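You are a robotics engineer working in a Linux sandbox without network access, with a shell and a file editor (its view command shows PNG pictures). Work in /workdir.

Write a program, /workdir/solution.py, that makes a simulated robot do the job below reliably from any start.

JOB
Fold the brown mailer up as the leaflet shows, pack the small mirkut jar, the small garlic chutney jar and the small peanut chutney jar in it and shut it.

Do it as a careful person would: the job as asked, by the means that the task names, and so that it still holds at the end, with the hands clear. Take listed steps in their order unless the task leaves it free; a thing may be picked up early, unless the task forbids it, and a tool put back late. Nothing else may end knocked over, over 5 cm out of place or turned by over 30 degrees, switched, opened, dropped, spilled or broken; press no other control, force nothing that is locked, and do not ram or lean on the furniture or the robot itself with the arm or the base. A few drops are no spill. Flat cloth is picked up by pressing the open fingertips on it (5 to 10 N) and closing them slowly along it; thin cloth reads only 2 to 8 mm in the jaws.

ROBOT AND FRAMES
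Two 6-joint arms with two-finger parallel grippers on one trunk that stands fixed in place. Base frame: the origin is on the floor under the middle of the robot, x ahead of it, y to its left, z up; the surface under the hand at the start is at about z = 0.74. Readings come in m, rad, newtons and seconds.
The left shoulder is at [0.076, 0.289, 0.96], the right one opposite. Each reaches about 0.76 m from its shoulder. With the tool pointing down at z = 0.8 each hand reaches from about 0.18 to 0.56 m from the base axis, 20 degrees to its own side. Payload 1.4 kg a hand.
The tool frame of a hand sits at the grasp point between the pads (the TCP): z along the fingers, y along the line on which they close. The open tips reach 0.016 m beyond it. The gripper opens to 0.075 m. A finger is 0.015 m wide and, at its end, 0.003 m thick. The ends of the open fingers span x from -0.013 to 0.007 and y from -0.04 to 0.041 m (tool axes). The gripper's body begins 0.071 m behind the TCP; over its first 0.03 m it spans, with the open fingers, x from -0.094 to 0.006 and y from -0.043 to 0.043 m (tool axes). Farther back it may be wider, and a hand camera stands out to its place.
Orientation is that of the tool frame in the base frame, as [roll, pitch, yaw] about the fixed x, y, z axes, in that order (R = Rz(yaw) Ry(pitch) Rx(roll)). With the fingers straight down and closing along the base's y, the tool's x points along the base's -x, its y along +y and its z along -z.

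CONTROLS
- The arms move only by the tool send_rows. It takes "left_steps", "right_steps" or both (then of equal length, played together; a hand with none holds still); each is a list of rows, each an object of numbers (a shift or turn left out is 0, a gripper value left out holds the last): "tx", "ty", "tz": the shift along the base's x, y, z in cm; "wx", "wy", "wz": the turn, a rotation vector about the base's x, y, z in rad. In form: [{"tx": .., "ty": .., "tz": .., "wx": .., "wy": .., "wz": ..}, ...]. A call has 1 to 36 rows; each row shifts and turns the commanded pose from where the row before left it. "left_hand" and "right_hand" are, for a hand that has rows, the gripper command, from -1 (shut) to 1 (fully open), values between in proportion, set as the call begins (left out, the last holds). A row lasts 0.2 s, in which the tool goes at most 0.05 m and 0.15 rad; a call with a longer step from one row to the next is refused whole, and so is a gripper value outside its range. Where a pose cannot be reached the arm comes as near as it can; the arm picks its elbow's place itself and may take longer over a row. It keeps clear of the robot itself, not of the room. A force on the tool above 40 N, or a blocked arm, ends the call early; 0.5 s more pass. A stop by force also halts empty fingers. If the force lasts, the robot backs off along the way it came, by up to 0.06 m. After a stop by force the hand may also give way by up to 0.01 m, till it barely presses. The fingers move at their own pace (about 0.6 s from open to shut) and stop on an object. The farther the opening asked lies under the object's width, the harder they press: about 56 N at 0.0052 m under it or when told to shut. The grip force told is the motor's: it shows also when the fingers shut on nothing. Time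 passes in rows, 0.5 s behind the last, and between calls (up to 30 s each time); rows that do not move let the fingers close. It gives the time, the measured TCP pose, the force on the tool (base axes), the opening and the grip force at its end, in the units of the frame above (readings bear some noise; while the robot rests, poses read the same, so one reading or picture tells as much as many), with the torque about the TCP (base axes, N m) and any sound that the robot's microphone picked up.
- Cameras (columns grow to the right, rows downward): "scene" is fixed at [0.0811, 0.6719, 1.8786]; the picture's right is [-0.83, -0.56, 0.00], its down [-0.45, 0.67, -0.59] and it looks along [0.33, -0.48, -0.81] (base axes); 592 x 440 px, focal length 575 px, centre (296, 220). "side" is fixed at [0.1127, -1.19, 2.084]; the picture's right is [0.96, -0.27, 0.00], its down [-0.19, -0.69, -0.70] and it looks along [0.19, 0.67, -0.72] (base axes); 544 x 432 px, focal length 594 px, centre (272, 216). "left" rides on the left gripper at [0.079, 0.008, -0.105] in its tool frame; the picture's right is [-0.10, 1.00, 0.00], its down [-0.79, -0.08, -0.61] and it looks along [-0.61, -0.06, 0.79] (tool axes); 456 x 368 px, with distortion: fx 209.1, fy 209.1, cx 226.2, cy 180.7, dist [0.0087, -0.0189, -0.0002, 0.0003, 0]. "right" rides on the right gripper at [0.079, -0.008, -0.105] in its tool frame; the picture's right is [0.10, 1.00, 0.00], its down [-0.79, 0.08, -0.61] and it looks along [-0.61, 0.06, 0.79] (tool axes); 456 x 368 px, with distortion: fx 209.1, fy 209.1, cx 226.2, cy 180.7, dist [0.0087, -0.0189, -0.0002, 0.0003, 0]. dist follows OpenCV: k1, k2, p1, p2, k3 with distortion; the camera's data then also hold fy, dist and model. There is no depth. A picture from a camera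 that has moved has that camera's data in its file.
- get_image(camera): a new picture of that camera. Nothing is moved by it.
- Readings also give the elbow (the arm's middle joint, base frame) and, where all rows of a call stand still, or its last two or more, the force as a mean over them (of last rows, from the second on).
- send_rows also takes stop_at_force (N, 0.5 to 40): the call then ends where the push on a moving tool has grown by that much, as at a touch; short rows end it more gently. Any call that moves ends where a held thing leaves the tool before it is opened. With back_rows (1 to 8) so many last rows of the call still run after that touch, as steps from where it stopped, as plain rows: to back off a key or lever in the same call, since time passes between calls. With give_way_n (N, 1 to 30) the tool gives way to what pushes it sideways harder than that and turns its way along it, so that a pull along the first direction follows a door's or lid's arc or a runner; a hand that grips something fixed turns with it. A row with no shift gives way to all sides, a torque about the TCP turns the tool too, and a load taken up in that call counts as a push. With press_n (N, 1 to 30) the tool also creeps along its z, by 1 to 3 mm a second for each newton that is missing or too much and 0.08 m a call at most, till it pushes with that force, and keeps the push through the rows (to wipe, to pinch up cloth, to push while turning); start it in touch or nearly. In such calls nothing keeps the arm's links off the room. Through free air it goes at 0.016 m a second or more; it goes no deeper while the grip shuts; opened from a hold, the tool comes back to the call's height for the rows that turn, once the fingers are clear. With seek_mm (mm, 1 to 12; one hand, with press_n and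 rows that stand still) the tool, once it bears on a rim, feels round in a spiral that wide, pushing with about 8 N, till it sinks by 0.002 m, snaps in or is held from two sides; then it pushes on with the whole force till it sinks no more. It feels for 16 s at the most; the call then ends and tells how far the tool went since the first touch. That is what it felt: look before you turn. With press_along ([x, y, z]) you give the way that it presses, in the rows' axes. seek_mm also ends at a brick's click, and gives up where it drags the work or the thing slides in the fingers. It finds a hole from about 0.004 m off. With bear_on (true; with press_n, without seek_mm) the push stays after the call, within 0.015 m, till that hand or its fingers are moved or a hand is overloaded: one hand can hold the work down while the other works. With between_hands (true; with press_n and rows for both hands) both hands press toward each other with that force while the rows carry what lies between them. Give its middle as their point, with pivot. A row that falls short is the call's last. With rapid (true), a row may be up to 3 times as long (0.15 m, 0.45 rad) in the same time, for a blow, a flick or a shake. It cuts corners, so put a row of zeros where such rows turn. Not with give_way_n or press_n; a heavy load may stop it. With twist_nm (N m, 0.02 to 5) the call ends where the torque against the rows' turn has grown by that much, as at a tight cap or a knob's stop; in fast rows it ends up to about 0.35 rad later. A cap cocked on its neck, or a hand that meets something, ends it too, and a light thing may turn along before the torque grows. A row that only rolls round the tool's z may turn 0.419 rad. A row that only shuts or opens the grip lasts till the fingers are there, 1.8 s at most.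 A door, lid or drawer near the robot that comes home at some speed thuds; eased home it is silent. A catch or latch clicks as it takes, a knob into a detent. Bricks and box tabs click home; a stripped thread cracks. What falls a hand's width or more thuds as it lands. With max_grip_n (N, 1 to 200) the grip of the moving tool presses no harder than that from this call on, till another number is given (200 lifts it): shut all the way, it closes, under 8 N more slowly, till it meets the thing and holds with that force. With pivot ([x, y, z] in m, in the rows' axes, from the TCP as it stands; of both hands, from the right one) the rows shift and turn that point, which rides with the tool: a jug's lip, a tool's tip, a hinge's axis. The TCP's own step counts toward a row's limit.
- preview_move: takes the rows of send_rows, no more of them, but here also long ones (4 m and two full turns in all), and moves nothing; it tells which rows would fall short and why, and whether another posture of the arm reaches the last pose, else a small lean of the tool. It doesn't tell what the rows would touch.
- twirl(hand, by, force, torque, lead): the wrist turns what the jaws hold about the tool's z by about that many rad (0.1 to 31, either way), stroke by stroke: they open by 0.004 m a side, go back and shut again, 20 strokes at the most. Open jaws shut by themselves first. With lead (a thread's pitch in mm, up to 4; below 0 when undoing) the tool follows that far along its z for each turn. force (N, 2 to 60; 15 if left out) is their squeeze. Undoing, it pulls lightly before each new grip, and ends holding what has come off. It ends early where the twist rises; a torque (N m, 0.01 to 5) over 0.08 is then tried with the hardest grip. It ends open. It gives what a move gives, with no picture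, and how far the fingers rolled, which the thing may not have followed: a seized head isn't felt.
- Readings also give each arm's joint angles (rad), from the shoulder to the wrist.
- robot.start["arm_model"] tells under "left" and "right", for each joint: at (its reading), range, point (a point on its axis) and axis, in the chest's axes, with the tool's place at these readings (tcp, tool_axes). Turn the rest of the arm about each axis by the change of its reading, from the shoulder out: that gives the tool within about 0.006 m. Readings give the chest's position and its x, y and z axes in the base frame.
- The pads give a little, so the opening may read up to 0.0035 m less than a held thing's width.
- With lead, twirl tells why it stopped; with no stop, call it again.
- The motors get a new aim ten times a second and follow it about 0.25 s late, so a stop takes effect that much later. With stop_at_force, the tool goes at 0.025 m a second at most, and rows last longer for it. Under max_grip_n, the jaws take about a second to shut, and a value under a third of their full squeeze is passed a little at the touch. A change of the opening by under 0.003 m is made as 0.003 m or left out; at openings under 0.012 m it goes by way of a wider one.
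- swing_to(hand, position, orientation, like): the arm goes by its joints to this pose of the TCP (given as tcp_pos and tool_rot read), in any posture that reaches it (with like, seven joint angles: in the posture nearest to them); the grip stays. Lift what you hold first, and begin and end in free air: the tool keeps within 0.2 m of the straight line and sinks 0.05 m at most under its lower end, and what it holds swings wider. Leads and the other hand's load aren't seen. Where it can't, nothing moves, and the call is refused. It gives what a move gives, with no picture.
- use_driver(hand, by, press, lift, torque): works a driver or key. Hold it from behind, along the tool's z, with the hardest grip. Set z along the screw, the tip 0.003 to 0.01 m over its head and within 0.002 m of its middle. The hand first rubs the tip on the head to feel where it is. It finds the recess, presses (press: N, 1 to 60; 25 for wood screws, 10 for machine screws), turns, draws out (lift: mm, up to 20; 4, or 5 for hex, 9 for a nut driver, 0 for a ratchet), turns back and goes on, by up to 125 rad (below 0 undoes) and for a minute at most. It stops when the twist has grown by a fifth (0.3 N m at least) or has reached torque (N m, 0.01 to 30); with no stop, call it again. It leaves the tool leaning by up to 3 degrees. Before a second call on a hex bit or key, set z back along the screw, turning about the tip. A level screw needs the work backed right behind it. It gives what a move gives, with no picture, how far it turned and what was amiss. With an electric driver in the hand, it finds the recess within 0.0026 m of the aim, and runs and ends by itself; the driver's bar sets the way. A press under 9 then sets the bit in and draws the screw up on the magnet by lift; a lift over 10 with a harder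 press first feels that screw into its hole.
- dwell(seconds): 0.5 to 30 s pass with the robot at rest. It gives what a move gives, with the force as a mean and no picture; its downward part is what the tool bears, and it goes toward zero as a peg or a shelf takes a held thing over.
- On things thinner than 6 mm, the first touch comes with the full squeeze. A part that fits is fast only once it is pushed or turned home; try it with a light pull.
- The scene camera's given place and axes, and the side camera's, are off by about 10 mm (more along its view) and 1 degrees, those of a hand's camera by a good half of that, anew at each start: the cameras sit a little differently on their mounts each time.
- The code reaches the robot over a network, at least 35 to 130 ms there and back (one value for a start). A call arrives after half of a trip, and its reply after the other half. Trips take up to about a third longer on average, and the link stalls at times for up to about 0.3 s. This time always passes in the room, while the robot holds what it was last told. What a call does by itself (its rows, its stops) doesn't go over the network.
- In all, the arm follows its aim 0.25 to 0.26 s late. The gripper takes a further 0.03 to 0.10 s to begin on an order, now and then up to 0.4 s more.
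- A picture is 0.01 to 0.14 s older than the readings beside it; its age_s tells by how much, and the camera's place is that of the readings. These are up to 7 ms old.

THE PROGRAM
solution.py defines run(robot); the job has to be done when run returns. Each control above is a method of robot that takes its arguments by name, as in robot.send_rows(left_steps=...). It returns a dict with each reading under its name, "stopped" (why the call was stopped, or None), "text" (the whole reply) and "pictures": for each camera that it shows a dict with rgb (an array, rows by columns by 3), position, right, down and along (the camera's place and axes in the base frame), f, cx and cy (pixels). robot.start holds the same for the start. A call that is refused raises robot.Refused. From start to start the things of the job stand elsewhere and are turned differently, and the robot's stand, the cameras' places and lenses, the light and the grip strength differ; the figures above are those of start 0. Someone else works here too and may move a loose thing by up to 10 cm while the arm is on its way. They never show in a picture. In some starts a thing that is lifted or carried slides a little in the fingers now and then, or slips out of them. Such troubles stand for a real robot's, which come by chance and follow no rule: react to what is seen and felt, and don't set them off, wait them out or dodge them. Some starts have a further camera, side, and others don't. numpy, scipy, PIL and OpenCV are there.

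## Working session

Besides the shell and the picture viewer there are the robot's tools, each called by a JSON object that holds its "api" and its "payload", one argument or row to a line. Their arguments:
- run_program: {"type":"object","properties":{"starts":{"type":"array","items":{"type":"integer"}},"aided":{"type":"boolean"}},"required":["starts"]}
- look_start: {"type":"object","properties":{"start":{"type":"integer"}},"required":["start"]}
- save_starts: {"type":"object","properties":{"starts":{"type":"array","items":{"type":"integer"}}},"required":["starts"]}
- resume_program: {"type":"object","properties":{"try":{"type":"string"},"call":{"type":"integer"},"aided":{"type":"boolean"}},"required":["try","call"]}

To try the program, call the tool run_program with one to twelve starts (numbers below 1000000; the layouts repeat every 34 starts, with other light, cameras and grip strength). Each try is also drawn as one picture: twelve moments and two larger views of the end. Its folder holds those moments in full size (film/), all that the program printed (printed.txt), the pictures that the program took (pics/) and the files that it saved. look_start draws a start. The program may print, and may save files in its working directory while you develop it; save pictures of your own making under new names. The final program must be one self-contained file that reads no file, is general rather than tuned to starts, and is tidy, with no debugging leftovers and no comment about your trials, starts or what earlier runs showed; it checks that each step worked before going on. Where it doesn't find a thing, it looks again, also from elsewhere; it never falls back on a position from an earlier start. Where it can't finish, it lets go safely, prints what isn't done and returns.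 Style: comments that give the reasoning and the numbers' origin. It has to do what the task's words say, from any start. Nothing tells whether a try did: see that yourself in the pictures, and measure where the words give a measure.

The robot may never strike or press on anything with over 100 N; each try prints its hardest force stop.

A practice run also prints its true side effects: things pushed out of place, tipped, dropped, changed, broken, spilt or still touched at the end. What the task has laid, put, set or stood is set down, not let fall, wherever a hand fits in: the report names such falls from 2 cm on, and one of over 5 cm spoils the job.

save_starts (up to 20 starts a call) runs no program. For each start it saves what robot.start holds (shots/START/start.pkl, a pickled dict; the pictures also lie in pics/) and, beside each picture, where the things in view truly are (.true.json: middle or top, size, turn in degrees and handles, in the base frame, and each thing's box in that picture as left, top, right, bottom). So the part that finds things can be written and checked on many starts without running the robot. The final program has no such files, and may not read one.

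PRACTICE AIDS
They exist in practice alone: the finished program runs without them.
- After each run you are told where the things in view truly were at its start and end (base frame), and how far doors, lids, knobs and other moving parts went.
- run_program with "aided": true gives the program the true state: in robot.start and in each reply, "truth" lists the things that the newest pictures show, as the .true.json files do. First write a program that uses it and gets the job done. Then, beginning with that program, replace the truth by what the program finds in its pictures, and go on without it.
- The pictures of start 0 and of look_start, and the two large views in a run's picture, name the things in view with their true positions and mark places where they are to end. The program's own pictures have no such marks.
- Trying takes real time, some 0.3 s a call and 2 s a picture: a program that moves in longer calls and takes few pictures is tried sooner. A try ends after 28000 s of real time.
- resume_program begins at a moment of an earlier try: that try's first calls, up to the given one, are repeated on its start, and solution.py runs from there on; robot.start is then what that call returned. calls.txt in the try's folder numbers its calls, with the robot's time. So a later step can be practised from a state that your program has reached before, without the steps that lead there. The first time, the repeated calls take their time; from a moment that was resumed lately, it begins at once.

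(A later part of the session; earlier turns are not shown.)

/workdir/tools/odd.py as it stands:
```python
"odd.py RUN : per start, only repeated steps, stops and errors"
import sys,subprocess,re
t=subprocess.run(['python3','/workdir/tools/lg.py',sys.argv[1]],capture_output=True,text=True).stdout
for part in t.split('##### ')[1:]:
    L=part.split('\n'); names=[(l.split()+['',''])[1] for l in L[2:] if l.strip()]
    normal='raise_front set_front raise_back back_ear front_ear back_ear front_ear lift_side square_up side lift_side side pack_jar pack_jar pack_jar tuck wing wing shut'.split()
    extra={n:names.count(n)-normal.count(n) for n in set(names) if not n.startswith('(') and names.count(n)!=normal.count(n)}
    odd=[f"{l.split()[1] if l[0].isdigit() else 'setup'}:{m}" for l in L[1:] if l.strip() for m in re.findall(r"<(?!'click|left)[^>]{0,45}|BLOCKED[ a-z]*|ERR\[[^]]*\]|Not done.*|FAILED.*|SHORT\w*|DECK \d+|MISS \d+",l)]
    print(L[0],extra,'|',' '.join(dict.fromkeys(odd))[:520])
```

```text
    l tip[-46.8  11.3  85.8] lag[-16.    8.2 -14.6][2. 5. 1.] E[-1.1  0.9 -1.7] g58.7
[1036] pressed: (423,133,0) y2 t0 L=91 rW=99 lW=100 T=88
    l tip[-56.   14.9  65.9] lag[-30.5  15.  -21.1][4. 7. 1.] E[-1.7  0.5 -5.5] g58.5
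[1042] released: (423,133,0) y2 t0 L=91 rW~99 lW=100 T=88
LOC [1044] shut: (431,127,1) L91 lW100>96 T88>114
   jars [(array([-0.3, 49. , 25. ]), 0), (array([-2.9,  2.1, 25. ]), 0), (array([ -0.7, -49. ,  25. ]), 0)]
== closed call 1003
   tray [ 515. -330.] -86 err [ 0.8  2.2 -0.2]
DONE

start 129: the program ran to its end; ended at 1163 s after 1184 calls; force stops 1, the hardest at 95 N; side effects: none; picture: runs/095_start129/film.png
truly, at the start (base frame, m): brown mailer middle [0.485, 0.201, 0.741], turned -59.0 degrees; small mirkut jar middle [0.544, -0.331, 0.766], turned 48.0 degrees; brown mailer inside top [0.489, 0.203, 0.743], turned -59.0 degrees; small garlic chutney jar middle [0.505, -0.259, 0.766], turned 48.0 degrees; small peanut chutney jar middle [0.466, -0.187, 0.766], turned 48.0 degrees; brown mailer front wall middle [0.408, 0.155, 0.741], turned to 0.0 degrees (shut 90.0, open 0.0); brown mailer left front ear middle [0.348, 0.259, 0.741], turned to -0.0 degrees (shut 90.0, open 0.0); rice tin middle [0.465, -0.635, 0.762], turned -90.0 degrees; brown mailer right front ear middle [0.47, 0.052, 0.741], turned to -0.0 degrees (shut 90.0, open 0.0); brown mailer left outer wall middle [0.418, 0.314, 0.741], turned to -0.0 degrees (shut 90.0, open 0.0); brown mailer right outer wall middle [0.553, 0.087, 0.741], turned to -0.0 degrees (shut 90.0, open 0.0); brown mailer left wall top middle [0.399, 0.346, 0.741], turned to 0.0 degrees (shut 90.0, open 0.0); brown mailer right wall top middle [0.572, 0.056, 0.741], turned to 0.0 degrees (shut 90.0, open 0.0); brown mailer left inner wall middle [0.381, 0.377, 0.741], turned to 0.0 degrees (shut 90.0, open 0.0); brown mailer back wall middle [0.563, 0.247, 0.741], turned to -0.0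 degrees (shut 90.0, open 0.0); brown mailer right inner wall middle [0.59, 0.024, 0.741], turned to 0.0 degrees (shut 90.0, open 0.0)
truly, at the end (base frame, m): brown mailer middle [0.44, 0.109, 0.741], turned -92.0 degrees; small mirkut jar middle [0.436, 0.157, 0.765], turned 148.0 degrees; brown mailer inside top [0.444, 0.109, 0.743], turned -92.0 degrees; small garlic chutney jar middle [0.438, 0.107, 0.765], turned 139.0 degrees; small peanut chutney jar middle [0.435, 0.058, 0.765], turned 132.0 degrees; brown mailer left wall top middle [0.444, 0.204, 0.809], turned to 89.8 degrees (shut 90.0, open 0.0); rice tin middle [0.465, -0.635, 0.762], turned -90.0 degrees; brown mailer left front ear middle [0.412, 0.205, 0.774], turned to 89.5 degrees (shut 90.0, open 0.0); brown mailer left outer wall middle [0.444, 0.207, 0.775], turned to 89.6 degrees (shut 90.0, open 0.0); brown mailer left inner wall middle [0.443, 0.2, 0.776], turned to 89.5 degrees (shut 90.0, open 0.0); brown mailer left lid wing middle [0.444, 0.192, 0.782], turned to 97.2 degrees (shut 90.0, open 0.0); brown mailer left back ear middle [0.474, 0.203, 0.773], turned to 89.5 degrees (shut 90.0, open 0.0); jar tray middle [0.505, -0.256, 0.747], turned 118.0 degrees; brown mailer front wall middle [0.383, 0.111, 0.775], turned to 89.3 degrees (shut 90.0, open 0.0); brown mailer tuck flap middle [0.386, 0.111, 0.774], turned to 88.3 degrees (shut 90.0, open 0.0); brown mailer lid middle [0.44, 0.109, 0.806], turned to 91.3 degrees (shut 90.0, open 0.0)
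truly, parts that move: brown mailer front wall turns from 90 (shut) to 0 (open) degrees: 0 at the start, -0.1 to 148.4 on the way, 89.3 at the end; brown mailer left front ear turns from 90 (shut) to 0 (open) degrees: -0 at the start, -33.5 to 144.8 on the way, 89.5 at the end; brown mailer right front ear turns from 90 (shut) to 0 (open) degrees: -0 at the start, -33.5 to 144.4 on the way, 89.5 at the end; brown mailer left outer wall turns from 90 (shut) to 0 (open) degrees: -0 at the start, -0.1 to 90.4 on the way, 89.6 at the end; brown mailer right outer wall turns from 90 (shut) to 0 (open) degrees: -0 at the start, -0 to 90.4 on the way, 89.6 at the end; brown mailer left wall top turns from 90 (shut) to 0 (open) degrees: 0 at the start, 0 to 99.4 on the way, 89.8 at the end; brown mailer right wall top turns from 90 (shut) to 0 (open) degrees: 0 at the start, 0 to 97.9 on the way, 89.1 at the end; brown mailer left inner wall turns from 90 (shut) to 0 (open) degrees: 0 at the start, 0 to 111.6 on the way, 89.5 at the end
,109,0) y-2 t0 L~91 rW=96 lW~97 T~88
    r tip[  44.4 -427.8    6.4] lag[-4.9  4.6 -0.2][1. 1. 0.] E[-1.6  2.4 -0.7] g2.3
[1150] drag: (440,109,0) y-2 t0 L~91 rW=96 lW~97 T~88
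    r tip[  28.8 -401.1    6. ] lag[-2.9  3.3  0.3][1. 0. 0.] E[-1.8  2.8 -0.7] g2.3
[1152] drag: (440,109,0) y-2 t0 L~91 rW=96 lW~97 T~88
    r tip[  25.1 -397.5    6.2] lag[ 0.7 -0.2  0.1][ 0. -0.  0.] E[-1.3  2.2 -1. ] g2.3
[1152] drag: (440,109,0) y-2 t0 L~91 rW=96 lW~97 T~88
    r tip[  24.2 -396.     5.8] lag[ 1.6 -1.8  0.4][ 0. -0.  0.] E[-1.1  1.6 -0.9] g2.3
   tray [ 506.3 -237. ] 120 err [-4.9  1.4 -0.3]
DONE

start 130: the program ran to its end; ended at 955 s after 991 calls; force stops 1, the hardest at 40 N; side effects: none; picture: runs/095_start130/film.png
truly, at the start (base frame, m): brown mailer middle [0.373, 0.326, 0.741], turned -117.0 degrees; small mirkut jar middle [0.515, -0.064, 0.766], turned -129.0 degrees; brown mailer inside top [0.377, 0.324, 0.743], turned -117.0 degrees; small garlic chutney jar middle [0.557, -0.134, 0.766], turned -129.0 degrees; small peanut chutney jar middle [0.6, -0.204, 0.766], turned -129.0 degrees; brown mailer right outer wall middle [0.313, 0.209, 0.741], turned to -0.0 degrees (shut 90.0, open 0.0); brown mailer right wall top middle [0.296, 0.176, 0.741], turned to 0.0 degrees (shut 90.0, open 0.0); brown mailer right back ear middle [0.397, 0.179, 0.741], turned to 0.0 degrees (shut 90.0, open 0.0); brown mailer right front ear middle [0.239, 0.26, 0.741], turned to -0.0 degrees (shut 90.0, open 0.0); rice tin middle [0.365, -0.535, 0.762], turned -90.0 degrees; brown mailer back wall middle [0.453, 0.285, 0.741], turned to -0.0 degrees (shut 90.0, open 0.0); brown mailer front wall middle [0.293, 0.367, 0.741], turned to 0.0 degrees (shut 90.0, open 0.0); brown mailer right inner wall middle [0.279, 0.144, 0.741], turned to 0.0 degrees (shut 90.0, open 0.0); brown mailer right lid wing middle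 [0.481, 0.145, 0.741], turned to 0.0 degrees (shut 90.0, open 0.0); brown mailer lid middle [0.532, 0.245, 0.741], turned to -0.0 degrees (shut 90.0, open 0.0); brown mailer left outer wall middle [0.434, 0.444, 0.741], turned to -0.0 degrees (shut 90.0, open 0.0)
truly, at the end (base frame, m): brown mailer middle [0.427, 0.138, 0.741], turned -80.0 degrees; small mirkut jar middle [0.418, 0.183, 0.765], turned -72.0 degrees; brown mailer inside top [0.431, 0.138, 0.743], turned -80.0 degrees; small garlic chutney jar middle [0.425, 0.134, 0.765], turned -63.0 degrees; small peanut chutney jar middle [0.435, 0.087, 0.765], turned -53.0 degrees; rice tin middle [0.365, -0.535, 0.762], turned -90.0 degrees; top lunch tin middle [0.505, -0.535, 0.762], turned -90.0 degrees; brown mailer left wall top middle [0.411, 0.231, 0.809], turned to 90.2 degrees (shut 90.0, open 0.0); brown mailer left front ear middle [0.379, 0.226, 0.774], turned to 89.5 degrees (shut 90.0, open 0.0); brown mailer left outer wall middle [0.41, 0.235, 0.775], turned to 89.6 degrees (shut 90.0, open 0.0); brown mailer left inner wall middle [0.411, 0.228, 0.776], turned to 89.2 degrees (shut 90.0, open 0.0); brown mailer left lid wing middle [0.414, 0.22, 0.782], turned to 98.2 degrees (shut 90.0, open 0.0); brown mailer left back ear middle [0.441, 0.237, 0.773], turned to 89.5 degrees (shut 90.0, open 0.0); napkin middle [0.438, -0.765, 0.765], its own corners [[0.475, -0.76, 0.741], [0.496, -0.847, 0.741], [0.473, -0.778, 0.79], [0.395, -0.665, 0.742]], 20% lying open; brown mailer lid middle [0.428, 0.138, 0.806], turned to 91.3 degrees (shut 90.0, open 0.0); brown mailer front wall middle [0.371, 0.128, 0.775], turned to 89.3 degrees (shut 90.0, open 0.0)
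truly, parts that move: brown mailer right outer wall turns from 90 (shut) to 0 (open) degrees: -0 at the start, -0 to 90.3 on the way, 89.6 at the end; brown mailer right wall top turns from 90 (shut) to 0 (open) degrees: 0 at the start, 0 to 99 on the way, 89.3 at the end; brown mailer right back ear turns from 90 (shut) to 0 (open) degrees: 0 at the start, -27.7 to 143.4 on the way, 89.5 at the end; brown mailer right front ear turns from 90 (shut) to 0 (open) degrees: -0 at the start, -27.9 to 144.1 on the way, 89.5 at the end; brown mailer back wall turns from 90 (shut) to 0 (open) degrees: -0 at the start, -0 to 147.6 on the way, 91.1 at the end; brown mailer front wall turns from 90 (shut) to 0 (open) degrees: 0 at the start, -0.7 to 147.1 on the way, 89.3 at the end; brown mailer right inner wall turns from 90 (shut) to 0 (open) degrees: 0 at the start, 0 to 110.6 on the way, 90.1 at the end; brown mailer right lid wing turns from 90 (shut) to 0 (open) degrees: 0 at the start, 0 to 172 on the way, 96.2 at the end
8,0) y10 t0 L=91 rW=96 lW~98 T=88
    r tip[  28.1 -329.3    5.8] lag[ 1.2 -3.7  0.5][-0.  0.  1.] E[ 0.3  1.  -0.9] g2.5
[943] drag: (427,138,0) y10 t0 L=91 rW=96 lW~98 T=88
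    r tip[  30.  -317.4    5.7] lag[-0.3 -0.4  0.5][-0.  0.  1.] E[ 0.1  1.5 -0.8] g2.4
[944] drag: (427,138,0) y10 t0 L=91 rW=96 lW~98 T=88
    r tip[  30.1 -317.5    5.9] lag[-0.4 -0.3  0.4][-0.  0.  1.] E[ 0.   1.4 -0.8] g2.4
[945] drag: (427,138,0) y10 t0 L=91 rW=96 lW~98 T=88
    r tip[  30.4 -317.4    5.9] lag[-0.6 -0.4  0.3][-0.  0.  1.] E[-0.1  1.4 -0.8] g2.4
   tray [ 542.7 -160.8] -62 err [-5.7 -2.3 -0.3]
DONE
```

```bash
cd /workdir; python3 tools/odd.py 095 2>&1 | cut -c1-230; grep -n "STOP" runs/095_start1*/printed.txt | cut -c1-200; n=$(grep -n "STOP" runs/095_start129/printed.txt | head -1 | cut -d: -f1); sed -n "$((n-14)),$((n+8))p" runs/095_start129/printed.txt | cut -c1-260
```

```text
095_start119 {'recentre': 3} | raise_front:ERR[4.3 -1.6 0.4] back_ear:MISS 4 lift_side:<row 2 (left hand): the force on the tool pass tuck:SHORTlb
095_start120 {} | raise_front:ERR[3.9 -1.3 0. ] lift_side:<row 1 (right hand): the force on the tool pas tuck:SHORTlb
095_start121 {} | set_front:MISS 3 set_front:MISS 7 tuck:SHORTlb
095_start122 {} | set_front:MISS 13 set_front:MISS 18 square_up:<row 1 (left hand): the force on the tool pass lift_side:<row 1 (right hand): the force on the tool pas
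095_start123 {'pack_jar': 1, 'stand_up': 1, 'recentre': 1} | setup:<row 1 (left hand): the force on the tool pass pack_jar:BLOCKED a hand was stopped
095_start124 {'recentre': 1} | raise_front:ERR[4.4 0.3 0. ] recentre:<row 2 (left hand): the force on the tool pass lift_side:<row 1 (right hand): the force on the tool pas tuck:SHORTlb
095_start125 {'recentre': 1} | setup:<row 2 (left hand): the force on the tool pass setup:<right(row 1: the arm can't take that pose fro raise_front:ERR[4.4 1.4 0. ] square_up:<row 3 (left hand): the force on the tool pass tuck:SH
095_start126 {'raise_back': 1, 'recentre': 1} | raise_front:ERR[3.5 0.6 0.5] set_front:MISS 12 set_front:MISS 17 tuck:SHORTlb
095_start127 {'recentre': 1} | (341,119,0):SHORTrb raise_front:ERR[5.3 -0.5 0.5] set_front:ERR[5.6 1.5 0.5] tuck:SHORTlb
095_start128 {'raise_back': 2, 'recentre': 2} | set_front:MISS 8 square_up:<row 1 (left hand): the force on the tool pass square_up:<row 2 (left hand): the force on the tool pass
095_start129 {'recentre': 2} | raise_front:ERR[5. -0.6 0. ] lift_side:<row 1 (left hand): the force on the tool pass
095_start130 {} | raise_front:ERR[6.5 0.1 -0.5] lift_side:<row 1 (right hand): the force on the tool pas tuck:SHORTlb
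runs/095_start119/printed.txt:276:   STOP stopped in row 2 (left hand): the force on the tool passed its limit at 43 N (the readings are from after the stop); the commanded pose is now the measured on
runs/095_start120/printed.txt:142:   STOP stopped in row 1 (right hand): the force on the tool passed its limit at 40 N (the readings are from after the stop); the commanded pose is now the measured o
runs/095_start121/printed.txt:233:   STOP stopped in row 2 (left hand): the held thing left the tool; the commanded pose is now the measured one
runs/095_start122/printed.txt:125:   STOP stopped in row 1 (left hand): the force on the tool passed its limit at 42 N (the readings are from after the stop); the commanded pose is now the measured on
runs/095_start122/printed.txt:158:   STOP stopped in row 1 (right hand): the force on the tool passed its limit at 40 N (the readings are from after the stop); the commanded pose is now the measured o
runs/095_start122/printed.txt:160:   STOP stopped in row 1 (left hand): the held thing left the tool; the commanded pose is now the measured one
runs/095_start123/printed.txt:38:   STOP stopped in row 1 (left hand): the force on the tool passed its limit at 40 N (the readings are from after the stop); the commanded pose is now the measured one
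runs/095_start123/printed.txt:216:   STOP stopped in row 4 (right hand): the held thing left the tool; the commanded pose is now the measured one
runs/095_start124/printed.txt:140:   STOP stopped in row 2 (left hand): the force on the tool passed its limit at 40 N (the readings are from after the stop); the commanded pose is now the measured on
runs/095_start124/printed.txt:175:   STOP stopped in row 1 (right hand): the force on the tool passed its limit at 40 N (the readings are from after the stop); the commanded pose is now the measured o
runs/095_start124/printed.txt:177:   STOP stopped in row 1 (left hand): the held thing left the tool; the commanded pose is now the measured one
runs/095_start125/printed.txt:64:   STOP stopped in row 2 (left hand): the force on the tool passed its limit at 40 N (the readings are from after the stop); the commanded pose is now the measured one
runs/095_start125/printed.txt:182:   STOP stopped in row 3 (left hand): the force on the tool passed its limit at 40 N (the readings are from after the stop); the commanded pose is now the measured on
runs/095_start125/printed.txt:326:   STOP stopped in row 2 (left hand): the held thing left the tool; the commanded pose is now the measured one
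runs/095_start128/printed.txt:141:   STOP stopped in row 1 (left hand): the force on the tool passed its limit at 45 N (the readings are from after the stop); the commanded pose is now the measured on
runs/095_start128/printed.txt:147:   STOP stopped in row 2 (left hand): the force on the tool passed its limit at 40 N (the readings are from after the stop); the commanded pose is now the measured on
runs/095_start129/printed.txt:246:   STOP stopped in row 1 (left hand): the force on the tool passed its limit at 95 N (the readings are from after the stop); the commanded pose is now the measured on
runs/095_start129/printed.txt:358:   STOP stopped in row 2 (left hand): the held thing left the tool; the commanded pose is now the measured one
runs/095_start130/printed.txt:159:   STOP stopped in row 1 (right hand): the force on the tool passed its limit at 40 N (the readings are from after the stop); the commanded pose is now the measured o
    l tip[33.5 89.4 30.2] lag[-1.5 -0.4 -8.2][ 0.  1. -0.] E[ 5.  -1.1 -8. ] g23.3
[811] drawn: (427,105,0) y2 t0 F~88 B=88 rfe=90 lfe=90 rbe=90 lbe=90 rO=90 rT=89 rI=90 lO=89 lT=90 lI=75 L~2
    l tip[35.1 91.6 34.5] lag[21.3 -3.4 22.2][-1. -5.  0.] E[-0.3  0.5  4.7] g20.9
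[813] squeezed: (428,105,0) y1 t0 F=86 B~88 rfe=90 lfe=90 rbe=90 lbe=90 rO=90 rT=89 rI=90 lO=90 lT=68 lI=112 L~2
    l tip[35.4 95.8 36.4] lag[20.9 -7.7 20.3][-1. -5. -0.] E[ 0.5 -0.3  3.2] g8.7
[818] press 20: (428,105,0) y1 t0 F=87 B~88 rfe=90 lfe=90 rbe=90 lbe=90 rO=90 rT=89 rI=90 lO=90 lT=70 lI=110 L~2
    l tip[30.9 97.9 25.7] lag[-77.3  22.4 -63.4][ 4. 17. -1.] E[-5.7  0.8 -6.5] g8.7
[819] eased 45: (428,105,0) y1 t0 F=87 B~88 rfe=90 lfe=90 rbe=90 lbe=90 rO=90 rT=89 rI=90 lO=90 lT=71 lI=110 L~2
    l tip[31.  98.  26.1] lag[-77.3  22.3 -63.7][ 4. 17. -1.] E[-5.7  0.7 -6.5] g8.5
[821] eased 10: (428,105,0) y1 t0 F=87 B~88 rfe=90 lfe=90 rbe=90 lbe=90 rO=90 rT=89 rI=90 lO=90 lT=71 lI=109 L~2
    l tip[31.1 98.  26. ] lag[-77.4  22.3 -63.7][ 4. 17. -1.] E[-5.8  0.7 -6.5] g8.5
[823] eased 5: (428,105,0) y1 t0 F=87 B~88 rfe=90 lfe=90 rbe=90 lbe=90 rO=90 rT=89 rI=90 lO=90 lT=71 lI=109 L~2
    l tip[31.1 98.  26. ] lag[-77.4  22.3 -63.7][ 4. 17. -1.] E[-5.8  0.7 -6.5] g8.5
   extra {'stopped in row 1 (left hand)': 'the force on the tool passed its limit at 95 N (the readings are from after the stop); the commanded pose is now the measured one'}
   STOP stopped in row 1 (left hand): the force on the tool passed its limit at 95 N (the readings are from after the stop); the commanded pose is now the measured one
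[830] squeezed: (430,106,0) y1 t0 F=87 B~87 rfe=90 lfe=90 rbe=90 lbe=90 rO=90 rT=89 rI=90 lO=90 lT=71 lI=110 L~2
    l tip[30.5 97.4 20.2] lag[ 1.5 -2.4 -1.2][-1. -0. -0.] E[ 1.2 -0.5 -1.6] g8.5
   extra {'heard': 'click, click'}
[835] press 22: (430,106,0) y1 t0 F=88 B~87 rfe=90 lfe=90 rbe=90 lbe=90 rO=90 rT=89 rI=90 lO=90 lT=81 lI=99 L~2
    l tip[26.7 98.1 12.3] lag[-81.5  24.9 -54.3][ 5. 17. -0.] E[-9.5  1.6 -0.9] g9.0
[837] eased 10: (430,106,0) y1 t0 F=89 B~87 rfe=90 lfe=90 rbe=90 lbe=90 rO=90 rT=89 rI=90 lO=90 lT=83 lI=98 L~2
    l tip[26.6 97.8 12.1] lag[-81.4  25.3 -54.1][ 5. 17. -0.] E[-9.4  1.6 -0.9] g9.1
[838] eased 5: (430,106,0) y1 t0 F=89 B~87 rfe=90 lfe=90 rbe=90 lbe=90 rO=90 rT=89 rI=90 lO=90 lT=90 lI=91 L~2
```

```bash
cd /workdir && grep -n "def fold_side" -A150 src/f_fold.py | sed -n 1,135p; sed -n 218,231p runs/095_start129/printed.txt | cut -c1-200;  sed -n 254,262p runs/095_start129/printed.txt | cut -c1-200
```

```text
285:    def fold_side(self, worker, holder):
286-        """Roll a side flap over the two ears and lock its tabs in the bottom's slots."""
287-        rig, s, hold = self.rig, sign(worker), self.hold_bottom(holder)
288-        self.expected = {f'{worker.side} {part}': 50 for part in ('outer', 'rim', 'inner')}  # if it springs back
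289-        rig.swing({holder: self.hover(hold), worker: self.at((0, s * 225, 160), 0, 25, 0, -s * 10)},
290-                  gaps={holder: 0, worker: 0.062})
291-        self.hold_down(holder, hold, (0, s * 3, -21))
292-        self.roll_side(worker)
293-        # A hand that is held up by 30 mm has landed on the wall, not astride it.
294-        if worker.lag[2] > -0.03 and self.lock_side(worker, holder, hold):
295-            self.expected = dict.fromkeys(self.expected, 90)
296-        rig.grip({worker: 0.03}, hold=1, max_grip_n=45)
297-        rig.move({worker: [self.at((5, s * 95, 75), 0, 40), self.at((-50, s * 125, 130), 0, 25)]})
298-        self.let_go(holder, hold)
299-
300-    def roll_side(self, worker):
301-        """Sweep the flap up and over the ears with one finger of the open hand, until the hand stands astride the
302-        wall, and narrow the fingers as the inner wall goes down.
303-        """
304-        rig, s, name = self.rig, sign(worker), worker.side + ' '
305-        begin, curl = self.angles[name + 'outer'], self.angles[name + 'rim'] + self.angles[name + 'inner']
306-
307-        def inner(y, z, inward=0, down=0, side=0, lean=42, x=30, gap=62):
308-            pad = (0, -s * gap / 2, 16)
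309-            return self.push(worker, self.at((x, s * y, z), 0, lean, 0, -s * side, pad), (0, -s * inward, -down), pad)
310-
311-        def outer(angle, inward, side, clear=1.5):
312-            pad, (c, sine) = (0, s * 31, 16), cs(angle)
313-            T = self.at((20, s * (98.2 + 54 * c + clear * sine), 1.5 + 54 * sine - clear * c), 0, 36, 0, -s * side, pad)
314-            return self.push(worker, T, (0, -s * inward, 0), pad)
315-        if curl < 35:
316-            _, reach, top = 1000 * np.abs(apply(fold(self.angles)[name + 'inner'], mm(0, s * 236, 0)))
317-            low = np.clip(top - 14, 70, 92)  # the finger has to catch the flap under its end
318-            beyond = max(225, reach + 25)
319-            path = [inner(*step) for step in (
320-                (beyond, 150, 0, 0, 5, 24, 0), (beyond, low, 0, 0, 5, 24, 0), (190, low, 0, 0, 0, 30, 5),
321-                (120, 108, 1, 0, 8, 36, 20), (75, 108, 3, 1, 8), (54, 90, 3, 3, 5), (52, 72, 2, 4))]
322-        elif curl < 88:  # it has sprung back half rolled: push on the inner wall wherever that is
323-            spots = [apply(fold(self.angles | {name + 'outer': angle})[name + 'inner'], mm(0, s * 212, -clear))
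324-                     for angle, clear in ((begin, 25), (begin, 0), ((begin + 90) / 2, 0), (90, 0))]
325-            path = [inner(1000 * s * y, 1000 * z, force, force, 8, 36, 20) for (_, y, z), force in zip(spots, (0, 1, 2, 3))]
326-            path.append(inner(52, 70, 2, 4))
327-        else:  # the inner wall would curl up outside the ears: the outer finger raises the wall first
328-            path = [raised(outer(begin, 0, 42, 22), 40), outer(begin, 0, 42, 22), outer(begin + 15, 2, 42),
329-                    outer(90, 4, 40), outer(90, 4, 15)]
330-        rig.move({worker: path + [inner(50, 58, 2, 3)]}, speed=0.1)
331-        self.note('astride', worker)
332-        rig.move({worker: [inner(53, 50, 1, 3, gap=50), inner(55, 38, 1, 2, gap=50)]},
333-                 speed=0.05, gaps={worker: 0.05}, max_grip_n=50, hold=1)
334-        self.note('down', worker)
335-        rig.move({worker: [inner(67, 34, 1, 1, gap=34), inner(71, 26, 0, 1, gap=34)]}, speed=0.05, gaps={worker: 0.034})
336-        self.note('34', worker)
337-
338-    def lock_side(self, worker, holder, hold):
339-        """Squeeze the wall's three layers together and press the rim down with the palm until both tabs click.
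340-
341-        Pressed too early, the tabs stand on the bottom beside their slots and jam. So the fingers first close low on
342-        the wall and slide up it, which draws the tabs outward.
343-        """
344-        rig, s, clicks = self.rig, sign(worker), self.rig.clicks
345-
346-        def astride(z, up=0, y=95):
347-            return self.push(worker, self.at((32, s * y, z), 0, 44), (0, 0, up))
348-
349-        def palm(force):
350-            return self.push(worker, self.at((32, s * 95, 19), 0, 44), (0, 0, -force), (0, 0, -64))
351-        for force in (20, 22, 24, 24):
352-            if rig.clicks >= clicks + 2:
353-                break
354-            try:
355-                if not worker.gap < 0.0145:
356-                    rig.move({worker: astride(22, y=89)}, speed=0.06, gaps={worker: 0.024})
357-                    rig.settle(worker, most=4, within=0.003)
358-                    self.note('low', worker)
359-                    worker.load = np.zeros(3)
360-                    rig.move({worker: [astride(24, 1, 93), astride(32, 5)]},
361-                             speed=0.03, gaps={worker: 0}, max_grip_n=10, hold=2)
362-                    self.note('drawn', worker)
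363-                rig.grip({worker: 0}, max_grip_n=55, hold=5)
364-                self.note('squeezed', worker)
365-                if worker.gap < 0.0065:  # three layers of card read 8 to 9 mm
366-                    break
367-                if worker.gap > 0.011:
368-                    rig.grip({worker: 0.024})
369-                    continue
370-                rig.grip({worker: 0}, max_grip_n=16, hold=3)
371-                rig.move({worker: [palm(8), palm(force)]}, speed=0.07, hold=1)
372-                self.note(f'press {force}', worker)
373-                # The tabs find their slots when the inner wall is pressed flat or when it is let go.
374-                # The grip eases by steps and opens under a lighter push, or the palm would drop on the rim.
375-                for squeeze in (45, 10, 5)[rig.clicks >= clicks + 2:]:
376-                    rig.grip({worker: 0}, max_grip_n=squeeze, hold=4)
377-                    self.note(f'eased {squeeze}', worker)
378-                rig.move({worker: palm(12)}, speed=0.1)
379-                rig.grip({worker: 0.014}, max_grip_n=45, hold=2)
380-                self.note('lighter', worker)
381-                rig.move({worker: palm(force)}, speed=0.07, hold=2)
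382-                self.note(f'again {force}', worker)
383-            except Blocked:  # a stop on force has taken the push off both hands
384-                rig.move({holder: self.push(holder, hold, (0, s * 3, -17))}, speed=0.08)
385-            rig.move({worker: palm(0)}, speed=0.1)
386-        return rig.clicks > clicks
387-
388-    def pack_jar(self, name, y):
389-        """Take a jar from the side, under its lid, and stand it in the mailer at y.
390-
391-        The hand leans by as little as the reach allows; its fingers close along x, where the
392-        107 mm between the walls leave room to open them.
393-        """
394-        rig, arm, lean = self.rig, self.rig.right, 27 if y > 0 else 22
395-
396-        def slot(y, z, tilt=6):
397-            foot = mm(2, y, 3 + z)
398-            return self.box @ about(foot, turn(Y, -tilt)) @ hand(foot + mm(0, 0, 18), 90, lean)
399-
400-        def possible(T):
401-            way = [raised(T, 110), T, *(blend(raised(T, 85), outside, t) for t in (0, 0.2, 0.4))]
402-            return over_deck(T) > 0.012 and rig.reaches(arm, *way)
403-        outside = self.shifted(slot(-50, 95), -15, -110, 0)
404-        top = self.find_jar(name)
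405-        for _ in range(4):  # look again from close by until the jar has stayed where it was
406-            # Close to the arm's foot there is no room for a hand that leans toward it; then it comes from the right.
407-            grasps = [hand(top - mm(0, 0, 26), arm.bearing(top) + aside, lean) for aside in (0, 30, 50, 75)]
408-            grasp = next(filter(possible, grasps), grasps[0])
409-            rig.swing({arm: raised(grasp, 110), rig.left: parked(rig.left)}, gaps={arm: 0.07})
410-            rig.move({arm: raised(grasp, 70)}, speed=0.1)
411-            rig.settle(arm)
412-            seen = fit_jar([rig.look(arm.side)], name, top)
413-            if seen is not None and np.linalg.norm(seen - top) < 0.02:
414-                break
415-            rig.move({arm: raised(grasp, 110)})
416-            top = self.find_jar(name)
417-        else:
418-            return
419-        self.note_jar(name, seen)
== lift_side_l call 745
[774] a14: (426,104,0) y2 t0 F=88 B=88 rfe=90 lfe=83 rbe=90 lbe~84 rO=90 rT=89 rI=90 lO=4 lT=20 lI=20 L~2
    l tip[ -4.2 186.4  46.7] lag[ -4.5 -29.4   3.6][-6.  2. -0.] E[-0.1 -5.6 -0.7] g51.1
[778] swept: (426,104,0) y2 t0 F=88 B=88 rfe=90 lfe~83 rbe=90 lbe~84 rO=90 rT=89 rI=90 lO~4 lT=24 lI=15 L=2
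    l tip[ -5.4  56.1 129.1] lag[ 0.4 -3.1 -3.9][-0.  0. -0.] E[ 0.9 -1.6 -2.3] g50.8
LOC [785] lift_side: (419,119,4) lO39 lT12 lI7
== fold_side_l call 767
[800] astride: (427,105,0) y2 t0 F~88 B=88 rfe=90 lfe=89 rbe=90 lbe=89 rO=90 rT=89 rI=90 lO=89 lT=94 lI=18 L~2
    l tip[23.6 75.1 56.4] lag[-6.4  0.3 -9.4][ 0.  2. -0.] E[ 1.1 -0.6 -3.2] g61.7
[801] down: (427,105,0) y2 t0 F~88 B=88 rfe=90 lfe=90 rbe=90 lbe=90 rO=90 rT=89 rI=90 lO=90 lT=99 lI=29 L~2
    l tip[29.2 76.  41.8] lag[ -8.1   2.  -11.3][ 1.  2. -0.] E[ 1.3 -0.4 -3.6] g50.2
[803] 34: (427,105,0) y2 t0 F~88 B=88 rfe=90 lfe=90 rbe=90 lbe=90 rO=90 rT=89 rI=90 lO=90 lT=99 lI=52 L~2
    l tip[32.5 86.3 32.6] lag[ -7.6   3.6 -11. ][ 1.  2. -0.] E[ 1.4 -0.1 -3.6] g31.7
[808] low: (427,105,0) y2 t0 F~88 B=88 rfe=90 lfe=90 rbe=90 lbe=90 rO=90 rT=89 rI=90 lO=90 lT=95 lI=66 L~2
[838] eased 5: (430,106,0) y1 t0 F=89 B~87 rfe=90 lfe=90 rbe=90 lbe=90 rO=90 rT=89 rI=90 lO=90 lT=90 lI=91 L~2
    l tip[26.7 98.  11.6] lag[-81.5  25.  -53.6][ 5. 17. -0.] E[-9.7  1.6 -0.5] g9.4
[841] lighter: (430,106,0) y1 t0 F=89 B~87 rfe=90 lfe=90 rbe=90 lbe=90 rO=90 rT=89 rI=90 lO=90 lT=90 lI=89 L~2
    l tip[28.8 96.4 14.9] lag[-42.4  13.3 -32.9][ 3.  9. -0.] E[-3.2  0.6 -3.2] g14.3
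[843] again 22: (430,106,0) y1 t0 F=89 B~87 rfe=90 lfe=90 rbe=90 lbe=90 rO=90 rT=89 rI=90 lO=90 lT=91 lI=89 L~2
    l tip[25.2 97.3 10.8] lag[-80.   25.7 -52.8][ 5. 16. -0.] E[-9.1  1.7 -1. ] g14.3
LOC [855] fold_side: (418,118,2) lfe90 lbe90 lO90 lT91 lI89
== pack_jar_m call 839
   jar err [-6.  -3.4  0. ]
```

```bash
cd /workdir; awk '$2>=808 && $2<=840' runs/095_start129/calls.txt | grep -v preview | tr '\n' ';'; echo; grep -h -o "passed its limit at [0-9]* N" runs/0[789]*/printed.txt | grep -o "[0-9]*" | sort -n | uniq -c | tr '\n' ';'
```

```text
789 810.8 s send_rows;791 812.7 s send_rows;793 814.3 s send_rows;795 817.5 s send_rows;797 819.2 s send_rows;799 821.0 s send_rows;801 822.7 s send_rows;803 823.8 s send_rows;805 824.9 s send_rows;807 827.2 s send_rows;809 828.1 s send_rows;811 830.3 s send_rows;813 832.3 s send_rows;815 834.9 s send_rows;817 836.6 s send_rows;819 838.4 s send_rows;821 839.7 s send_rows;
     58 40;      5 41;      4 42;      7 43;      2 45;      5 46;      3 47;      2 49;      4 57;      2 68;      2 76;      2 95;
```

```bash
cd /workdir && cat tools/locklog.py; sed -n 1,75p tools/dbg.py | cut -c1-260; ls runs/095_start129 | grep -v look_ | tr '\n' ' '
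```

```text
import sys,re,glob
for run in sys.argv[1:]:
  for d in sorted(glob.glob(f'/workdir/runs/{run}*')):
    L=open(d+'/printed.txt').read().split('\n'); out=[]
    for i,l in enumerate(L):
        m=re.match(r'\[\d+\] (press \d+|eased \d+|lighter|again \d+)',l)
        if m:
            t=re.search(r'tip\[([^\]]*)\]',L[i+1]).group(1).split(); g=re.search(r' g([\d.]+)',L[i+1]).group(1)
            if m.group(1).startswith('press'): out.append('\n   '+L[i+1].strip()[0])
            out.append(f'{m.group(1)[0]}{m.group(1).split()[-1]}:{float(t[2]):.0f}/g{float(g):.0f}')
        elif 'click' in l and out: out.append('C'*l.count('click'))
        elif 'STOP' in l and 'force' in l and out: out.append('STOP'+re.sub(r'\D+',' ',l)[:12])
    print(d[-11:],' '.join(out))
# ---------------------------------------------------------------- DEV ONLY
import pickle, os, time
np.set_printoptions(precision=1,suppress=True,linewidth=200)
SH={'front wall':'F','back wall':'B','right front ear':'rfe','left front ear':'lfe','right back ear':'rbe','left back ear':'lbe','right outer wall':'rO','right wall top':'rT','right inner wall':'rI','left outer wall':'lO','left wall top':'lT','left inner wall'
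LONG={'F':'front','B':'back','rfe':'right front ear','lfe':'left front ear','rbe':'right back ear','lbe':'left back ear','rO':'right outer','rT':'right rim','rI':'right inner','lO':'left outer','lT':'left rim','lI':'left inner','L':'lid','rW':'right wing','lW'
class G: n=0; gauge=np.eye(4); ang={}; seen={}
_take=Rig.take
def take(self,reply):
    _take(self,reply)
    for t in reply.get('truth',[]): G.seen[t['name']]=t
    extra={k:v for k,v in reply.items() if not any(k.endswith(e) for e in ('stopped','so far','text','_pos','_rot','force','moment','_gap','angles','elbow','z of','position','axes','truth','pictures','arm_model')) and k!='t'}
    if extra: print('   extra',extra)
    if reply.get('stopped'): print('   STOP',reply['stopped'])
Rig.take=take
def truth(rig): return {t['name']:t for t in rig.reply.get('truth',[])}
def true_box(rig):
    m=truth(rig).get('brown mailer') or G.seen['brown mailer']; return G.gauge@on_table(*m['centre'][:2],m['yaw']+90)
def true_angles(rig): return {LONG[v]:G.seen['brown mailer '+k]['now'] for k,v in SH.items() if 'brown mailer '+k in G.seen}
def say(rig,tag='',*arms,box=None):
    T=truth(rig); o=f"[{rig.reply['t']:.0f}] {tag}: "
    if 'brown mailer' in T: m=T['brown mailer']; o+=f"({m['centre'][0]*1e3:.0f},{m['centre'][1]*1e3:.0f},{m['centre'][2]*1e3-741:.0f}) y{m['yaw']+90:.0f} t{m['tilt']} "
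    o+=' '.join(f"{v}{'=' if 'brown mailer '+k in T else '~'}{G.seen['brown mailer '+k]['now']:.0f}" for k,v in SH.items() if 'brown mailer '+k in G.seen and abs(G.seen['brown mailer '+k]['now'])>1.5 and v not in getattr(G,'hide',()))
    for a in arms:
        b=true_box(rig) if box is None else box; e=offset(a.aim,a.tool); Rb=b[:3,:3]
        o+=f"\n    {a.side[0]} tip{apply(inverse(b)@a.tool,[0,0,TIP])*1e3} lag{a.lag@Rb*1e3}{np.degrees(e[3:]@Rb).round()} E{a.effort@Rb} g{a.gap*1e3:.1f}"
    print(o)
def snap(rig,tag,cams=('scene','side','left','right'),box=None):
    out={};Ts={}
    for c in cams:
        if c not in rig.fixed and c not in rig.arms: continue
        r=rig.robot.get_image(camera=c); out[c]=r['pictures'][c]; Ts[c]=rig.fixed[c] if c in rig.fixed else rig.arms[c].tool@rig.arms[c].mount
        if 'truth' in r:
            rig.reply['truth']=r['truth']
            for t in r['truth']: G.seen[t['name']]=t
    d=dict(pics=out,Ts=Ts,last={k:v for k,v in rig.reply.items() if k!='pictures'},tools={s:(a.tool,a.gap) for s,a in rig.arms.items()},gauge=G.gauge,ang=true_angles(rig))
    if box is not None: d['centre']=box[:3,3]+[0,0,.04]; d['box']=box
    elif G.seen: d['box']=true_box(rig)
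    pickle.dump(d,open(f'snap_{G.n:02d}_{tag.replace(" ","_")}.pkl','wb')); G.n+=1
def startno(): return os.getcwd().split('start')[-1].split('_')[0]
def begin(robot):
    robot=Counted(robot); rig=Rig(robot); rig.take(robot.start); G.rig=rig
    for t in robot.start.get('truth',[]): G.seen[t['name']]=t
    return rig
def regauge(rig,box):
    G.gauge=np.eye(4); G.gauge=box@inverse(true_box(rig)); print('gauge',offset(box,inverse(G.gauge)@box)*[1e3,1e3,1e3,57,57,57])
    for a in rig.arms.values(): print(' ',a.side,len(a.sightings),np.degrees(a.errors[:6]),a.errors[6:9]*1e3,np.degrees(a.errors[9:]))
def err(A,B): e=offset(A,B); return np.r_[e[:2]*1e3,(np.degrees(e[5])+90)%180-90]
_cal=Arm.calibrate
def _cal2(self):
    self.worst=_cal(self); return self.worst
Arm.calibrate=_cal2

_cf=Arm.joints_for
def joints_for(self,T,q):
    o=_cf(self,T,q); G.miss=max(getattr(G,'miss',0),o[1]); return o
Arm.joints_for=joints_for
_mv=Rig.move
def move(self,*a,**k):
    G.miss=0; o=_mv(self,*a,**k)
    if G.miss>0.002: print(f'   MISS {G.miss*1e3:.0f} mm')
    return o
Rig.move=move


# ---- collision cloud of a hand (tool frame) and arm
from scipy.spatial import cKDTree, ConvexHull
def _hull(P,step=.006):
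    P=np.array(P,float)/1e3; out=[]
    for s in ConvexHull(P).simplices:
        a,b,c=P[s]; n=int(max(np.linalg.norm(b-a),np.linalg.norm(c-a),np.linalg.norm(c-b))/step)+1
        out+=[a+(b-a)*i/n+(c-a)*j/n for i in range(n+1) for j in range(n+1-i)]
    return np.unique(np.round(np.array(out)/.002),axis=0)*.002
_F=_hull([(x,y,z) for x0,x1,t,z in((-6,7,2.7,16),(-25,7,7.4,-11),(-41,7,17,-34),(-55,7,21,-46),(-94,7,23,-64)) for x in(x0,x1) for y in(0,t)])
_c=[(np.cos(a),np.sin(a)) for a in np.arange(0,6.28,.524)]
_B=np.vstack([_hull([(x,y,z) for x in(-94,6) for y in(-45,45) for z in(-68,-101)]),_hull([(-44+34*c,34*s,z) for c,s in _c for z in(-101,-200)]),
calls.txt film film.png free.png mark_closed.pkl mark_fold_back_ear_l.pkl mark_fold_back_ear_r.pkl mark_fold_front_ear_l.pkl mark_fold_front_ear_r.pkl mark_fold_side_l.pkl mark_fold_side_r.pkl mark_fold_tuck.pkl mark_fold_wing_l.pkl mark_fold_wing_r.pkl mark_lift_side_l.pkl mark_lift_side_r.pkl mark_pack_jar_g.pkl mark_pack_jar_m.pkl mark_pack_jar_p.pkl mark_raise_back.pkl mark_raise_front.pkl mark_set_front.pkl mark_shut.pkl mark_square_up.pkl pics printed.txt snap_00_loc.pkl snap_01_raise_front.pkl snap_02_recentre.pkl snap_03_set_front.pkl snap_04_raise_back.pkl snap_05_fold_back_ear.pkl snap_06_fold_front_ear.pkl snap_07_fold_back_ear.pkl snap_08_fold_front_ear.pkl snap_09_recentre.pkl snap_10_lift_side.pkl snap_11_square_up.pkl snap_12_fold_side.pkl snap_13_lift_side.pkl snap_14_fold_side.pkl snap_15_pack_jar.pkl snap_16_pack_jar.pkl snap_17_pack_jar.pkl snap_18_fold_tuck.pkl snap_19_fold_wing.pkl snap_20_fold_wing.pkl snap_21_shut.pkl solution.py 
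```

```bash
cd /workdir && python3 tools/locklog.py 090 092 095 | tr -d '\n' | sed 's/\(0[0-9]*_start\|[0-9]_start\|start\)/\n&/g' | sed 's/  */ /g' | cut -c1-330; echo; grep -l "limit at \(95\|76\|68\|57\) N" runs/0[789]*/printed.txt
```

```text
090_start59 r p20:17/g9 e45:17/g8 e10:17/g9 e5:17/g9 llighter:19/g14 a20:16/g14 r p22:15/g9 e45:15/g8 e10:15/g9 e5:15/g9 llighter:19/g14 a22:15/g14 r p24:14/g9 e45:14/g8 e10:14/g9 e5:13/g9 CC llighter:18/g14 a24:11/g14 CC l p20:23/g9 e10:22/g9 e5:16/g9 llighter:18/g14 a20:14/g14
090_start60 r p20:28/g9 e10:21/g9 e5:16/g9 llighter:17/g14 a20:14/g14 CC l p22:20/g9 e10:18/g9 e5:18/g9 llighter:19/g14 a22:16/g14
090_start64 r p22:24/g9 e10:16/g9 e5:16/g9 llighter:18/g14 a22:13/g14 CC l p20:22/g9 e10:21/g9 e5:18/g9 llighter:18/g14 a20:15/g14
090_start65 r p20:26/g10 e10:16/g9 e5:16/g9 llighter:17/g14 a20:13/g14 CC l p20:22/g9 e10:19/g9 e5:16/g9 llighter:18/g14 a20:14/g14
090_start67 r p22:22/g9 e45:23/g9 CC e10:15/g9 e5:15/g9 llighter:18/g14 a22:13/g14 CC l p20:20/g9 e10:20/g9 e5:17/g9 llighter:18/g14 a20:15/g149
2_start110 r p20:24/g9 e10:22/g9 e5:14/g9 llighter:16/g14 a20:12/g14 CC l p20:22/g9 e10:19/g9 e5:19/g9 llighter:20/g14 a20:18/g149
2_start112 r p20:26/g9 e10:15/g9 e5:15/g9 llighter:16/g14 a20:13/g14 CC l p20:20/g9 e10:18/g9 e5:17/g9 llighter:18/g14 a20:15/g149
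2_start113 r p22:21/g9 e10:16/g10 e5:15/g10 llighter:17/g14 a22:12/g14 STOP 1 40 CC l p22:18/g9 e10:16/g10 e5:16/g10 llighter:18/g14 a22:14/g149
2_start114 r p22:23/g9 e10:15/g10 e5:15/g10 llighter:17/g14 a22:10/g14 CC l p20:24/g9 e10:18/g10 e5:16/g10 llighter:18/g14 a20:14/g149
2_start115 r p20:23/g9 e10:17/g9 e5:16/g9 llighter:17/g14 a20:14/g14 CC l p20:21/g9 e10:20/g9 e5:20/g9 llighter:21/g14 a20:19/g149
2_start116 r p20:20/g9 e45:20/g9 e10:18/g9 e5:17/g9 CC llighter:19/g14 a20:14/g14 CC l p20:23/g9 e10:18/g9 e5:16/g9 llighter:18/g14 a20:14/g149
2_start117 r p20:24/g9 e10:15/g9 e5:15/g9 llighter:17/g14 a20:13/g14 CC l p20:29/g9 e10:29/g9 e5:29/g9 STOP 2 49 9
2_start118 r p20:25/g9 e10:18/g9 e5:18/g9 llighter:19/g14 a20:15/g14 STOP 1 40 CC l p22:17/g9 e10:16/g9 e5:16/g9 llighter:19/g14 a22:14/g149
5_start119 r p20:29/g9 e45:29/g9 CC e10:18/g9 e5:18/g9 llighter:18/g14 a20:15/g14 CC l p24:23/g9 e10:23/g9 e5:23/g9 STOP 2 43 9
5_start120 r p20:24/g10 e10:18/g9 e5:17/g10 llighter:19/g14 a20:15/g14 STOP 1 40 CC l p22:22/g10 e10:17/g9 e5:17/g9 llighter:19/g14 a22:15/g149
5_start121 r p22:23/g9 e10:16/g9 e5:15/g9 llighter:17/g15 a22:12/g14 CC l p20:22/g9 e10:18/g9 e5:17/g9 llighter:18/g14 a20:15/g149
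5_start122 r p22:22/g9 e10:16/g9 e5:15/g9 llighter:18/g14 a22:14/g14 STOP 1 40 CC l p22:17/g9 e10:17/g9 e5:16/g9 llighter:18/g14 a22:14/g149
5_start123 r p20:19/g10 e10:16/g9 e5:16/g10 llighter:17/g14 a20:13/g14 CC l p20:23/g9 e10:18/g9 e5:16/g9 llighter:18/g14 a20:15/g149
5_start124 r p22:18/g9 e45:18/g8 CC e10:15/g9 e5:15/g9 llighter:17/g14 a22:12/g14 STOP 1 40 CC l p22:17/g9 e10:16/g9 e5:16/g9 llighter:17/g14 a22:15/g149
5_start125 r p22:22/g9 e10:14/g9 e5:14/g9 llighter:17/g14 a22:10/g14 CC l p20:24/g9 e10:20/g9 e5:17/g9 llighter:20/g14 a20:16/g149
5_start126 r p22:17/g9 e45:16/g8 CC e10:14/g9 e5:14/g9 llighter:16/g14 a22:11/g14 CC l p20:23/g9 e10:19/g9 e5:19/g9 llighter:20/g14 a20:17/g149
5_start127 r p20:19/g10 e10:16/g9 e5:16/g9 llighter:18/g14 a20:14/g14 CC l p20:17/g9 e10:17/g9 e5:15/g9 llighter:17/g14 a20:13/g149
5_start128 r p24:22/g9 e10:14/g9 e5:14/g9 llighter:17/g14 a24:12/g14 CC l p20:24/g9 e10:20/g9 e5:18/g9 llighter:19/g14 a20:16/g149
5_start129 r p20:20/g9 e10:17/g9 e5:17/g9 llighter:18/g14 a20:15/g14 l p20:26/g9 e45:26/g8 e10:26/g8 e5:26/g8 STOP 1 95 CC l p22:12/g9 e10:12/g9 e5:12/g9 llighter:15/g14 a22:11/g149
5_start130 r p22:18/g9 e10:12/g10 e5:11/g10 llighter:15/g14 a22:9/g14 STOP 1 40 CC l p22:18/g9 e10:18/g9 e5:18/g9 llighter:20/g14 a22:16/g14

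runs/075_start35/printed.txt
runs/076_start48/printed.txt
runs/088_start56/printed.txt
runs/095_start129/printed.txt
```

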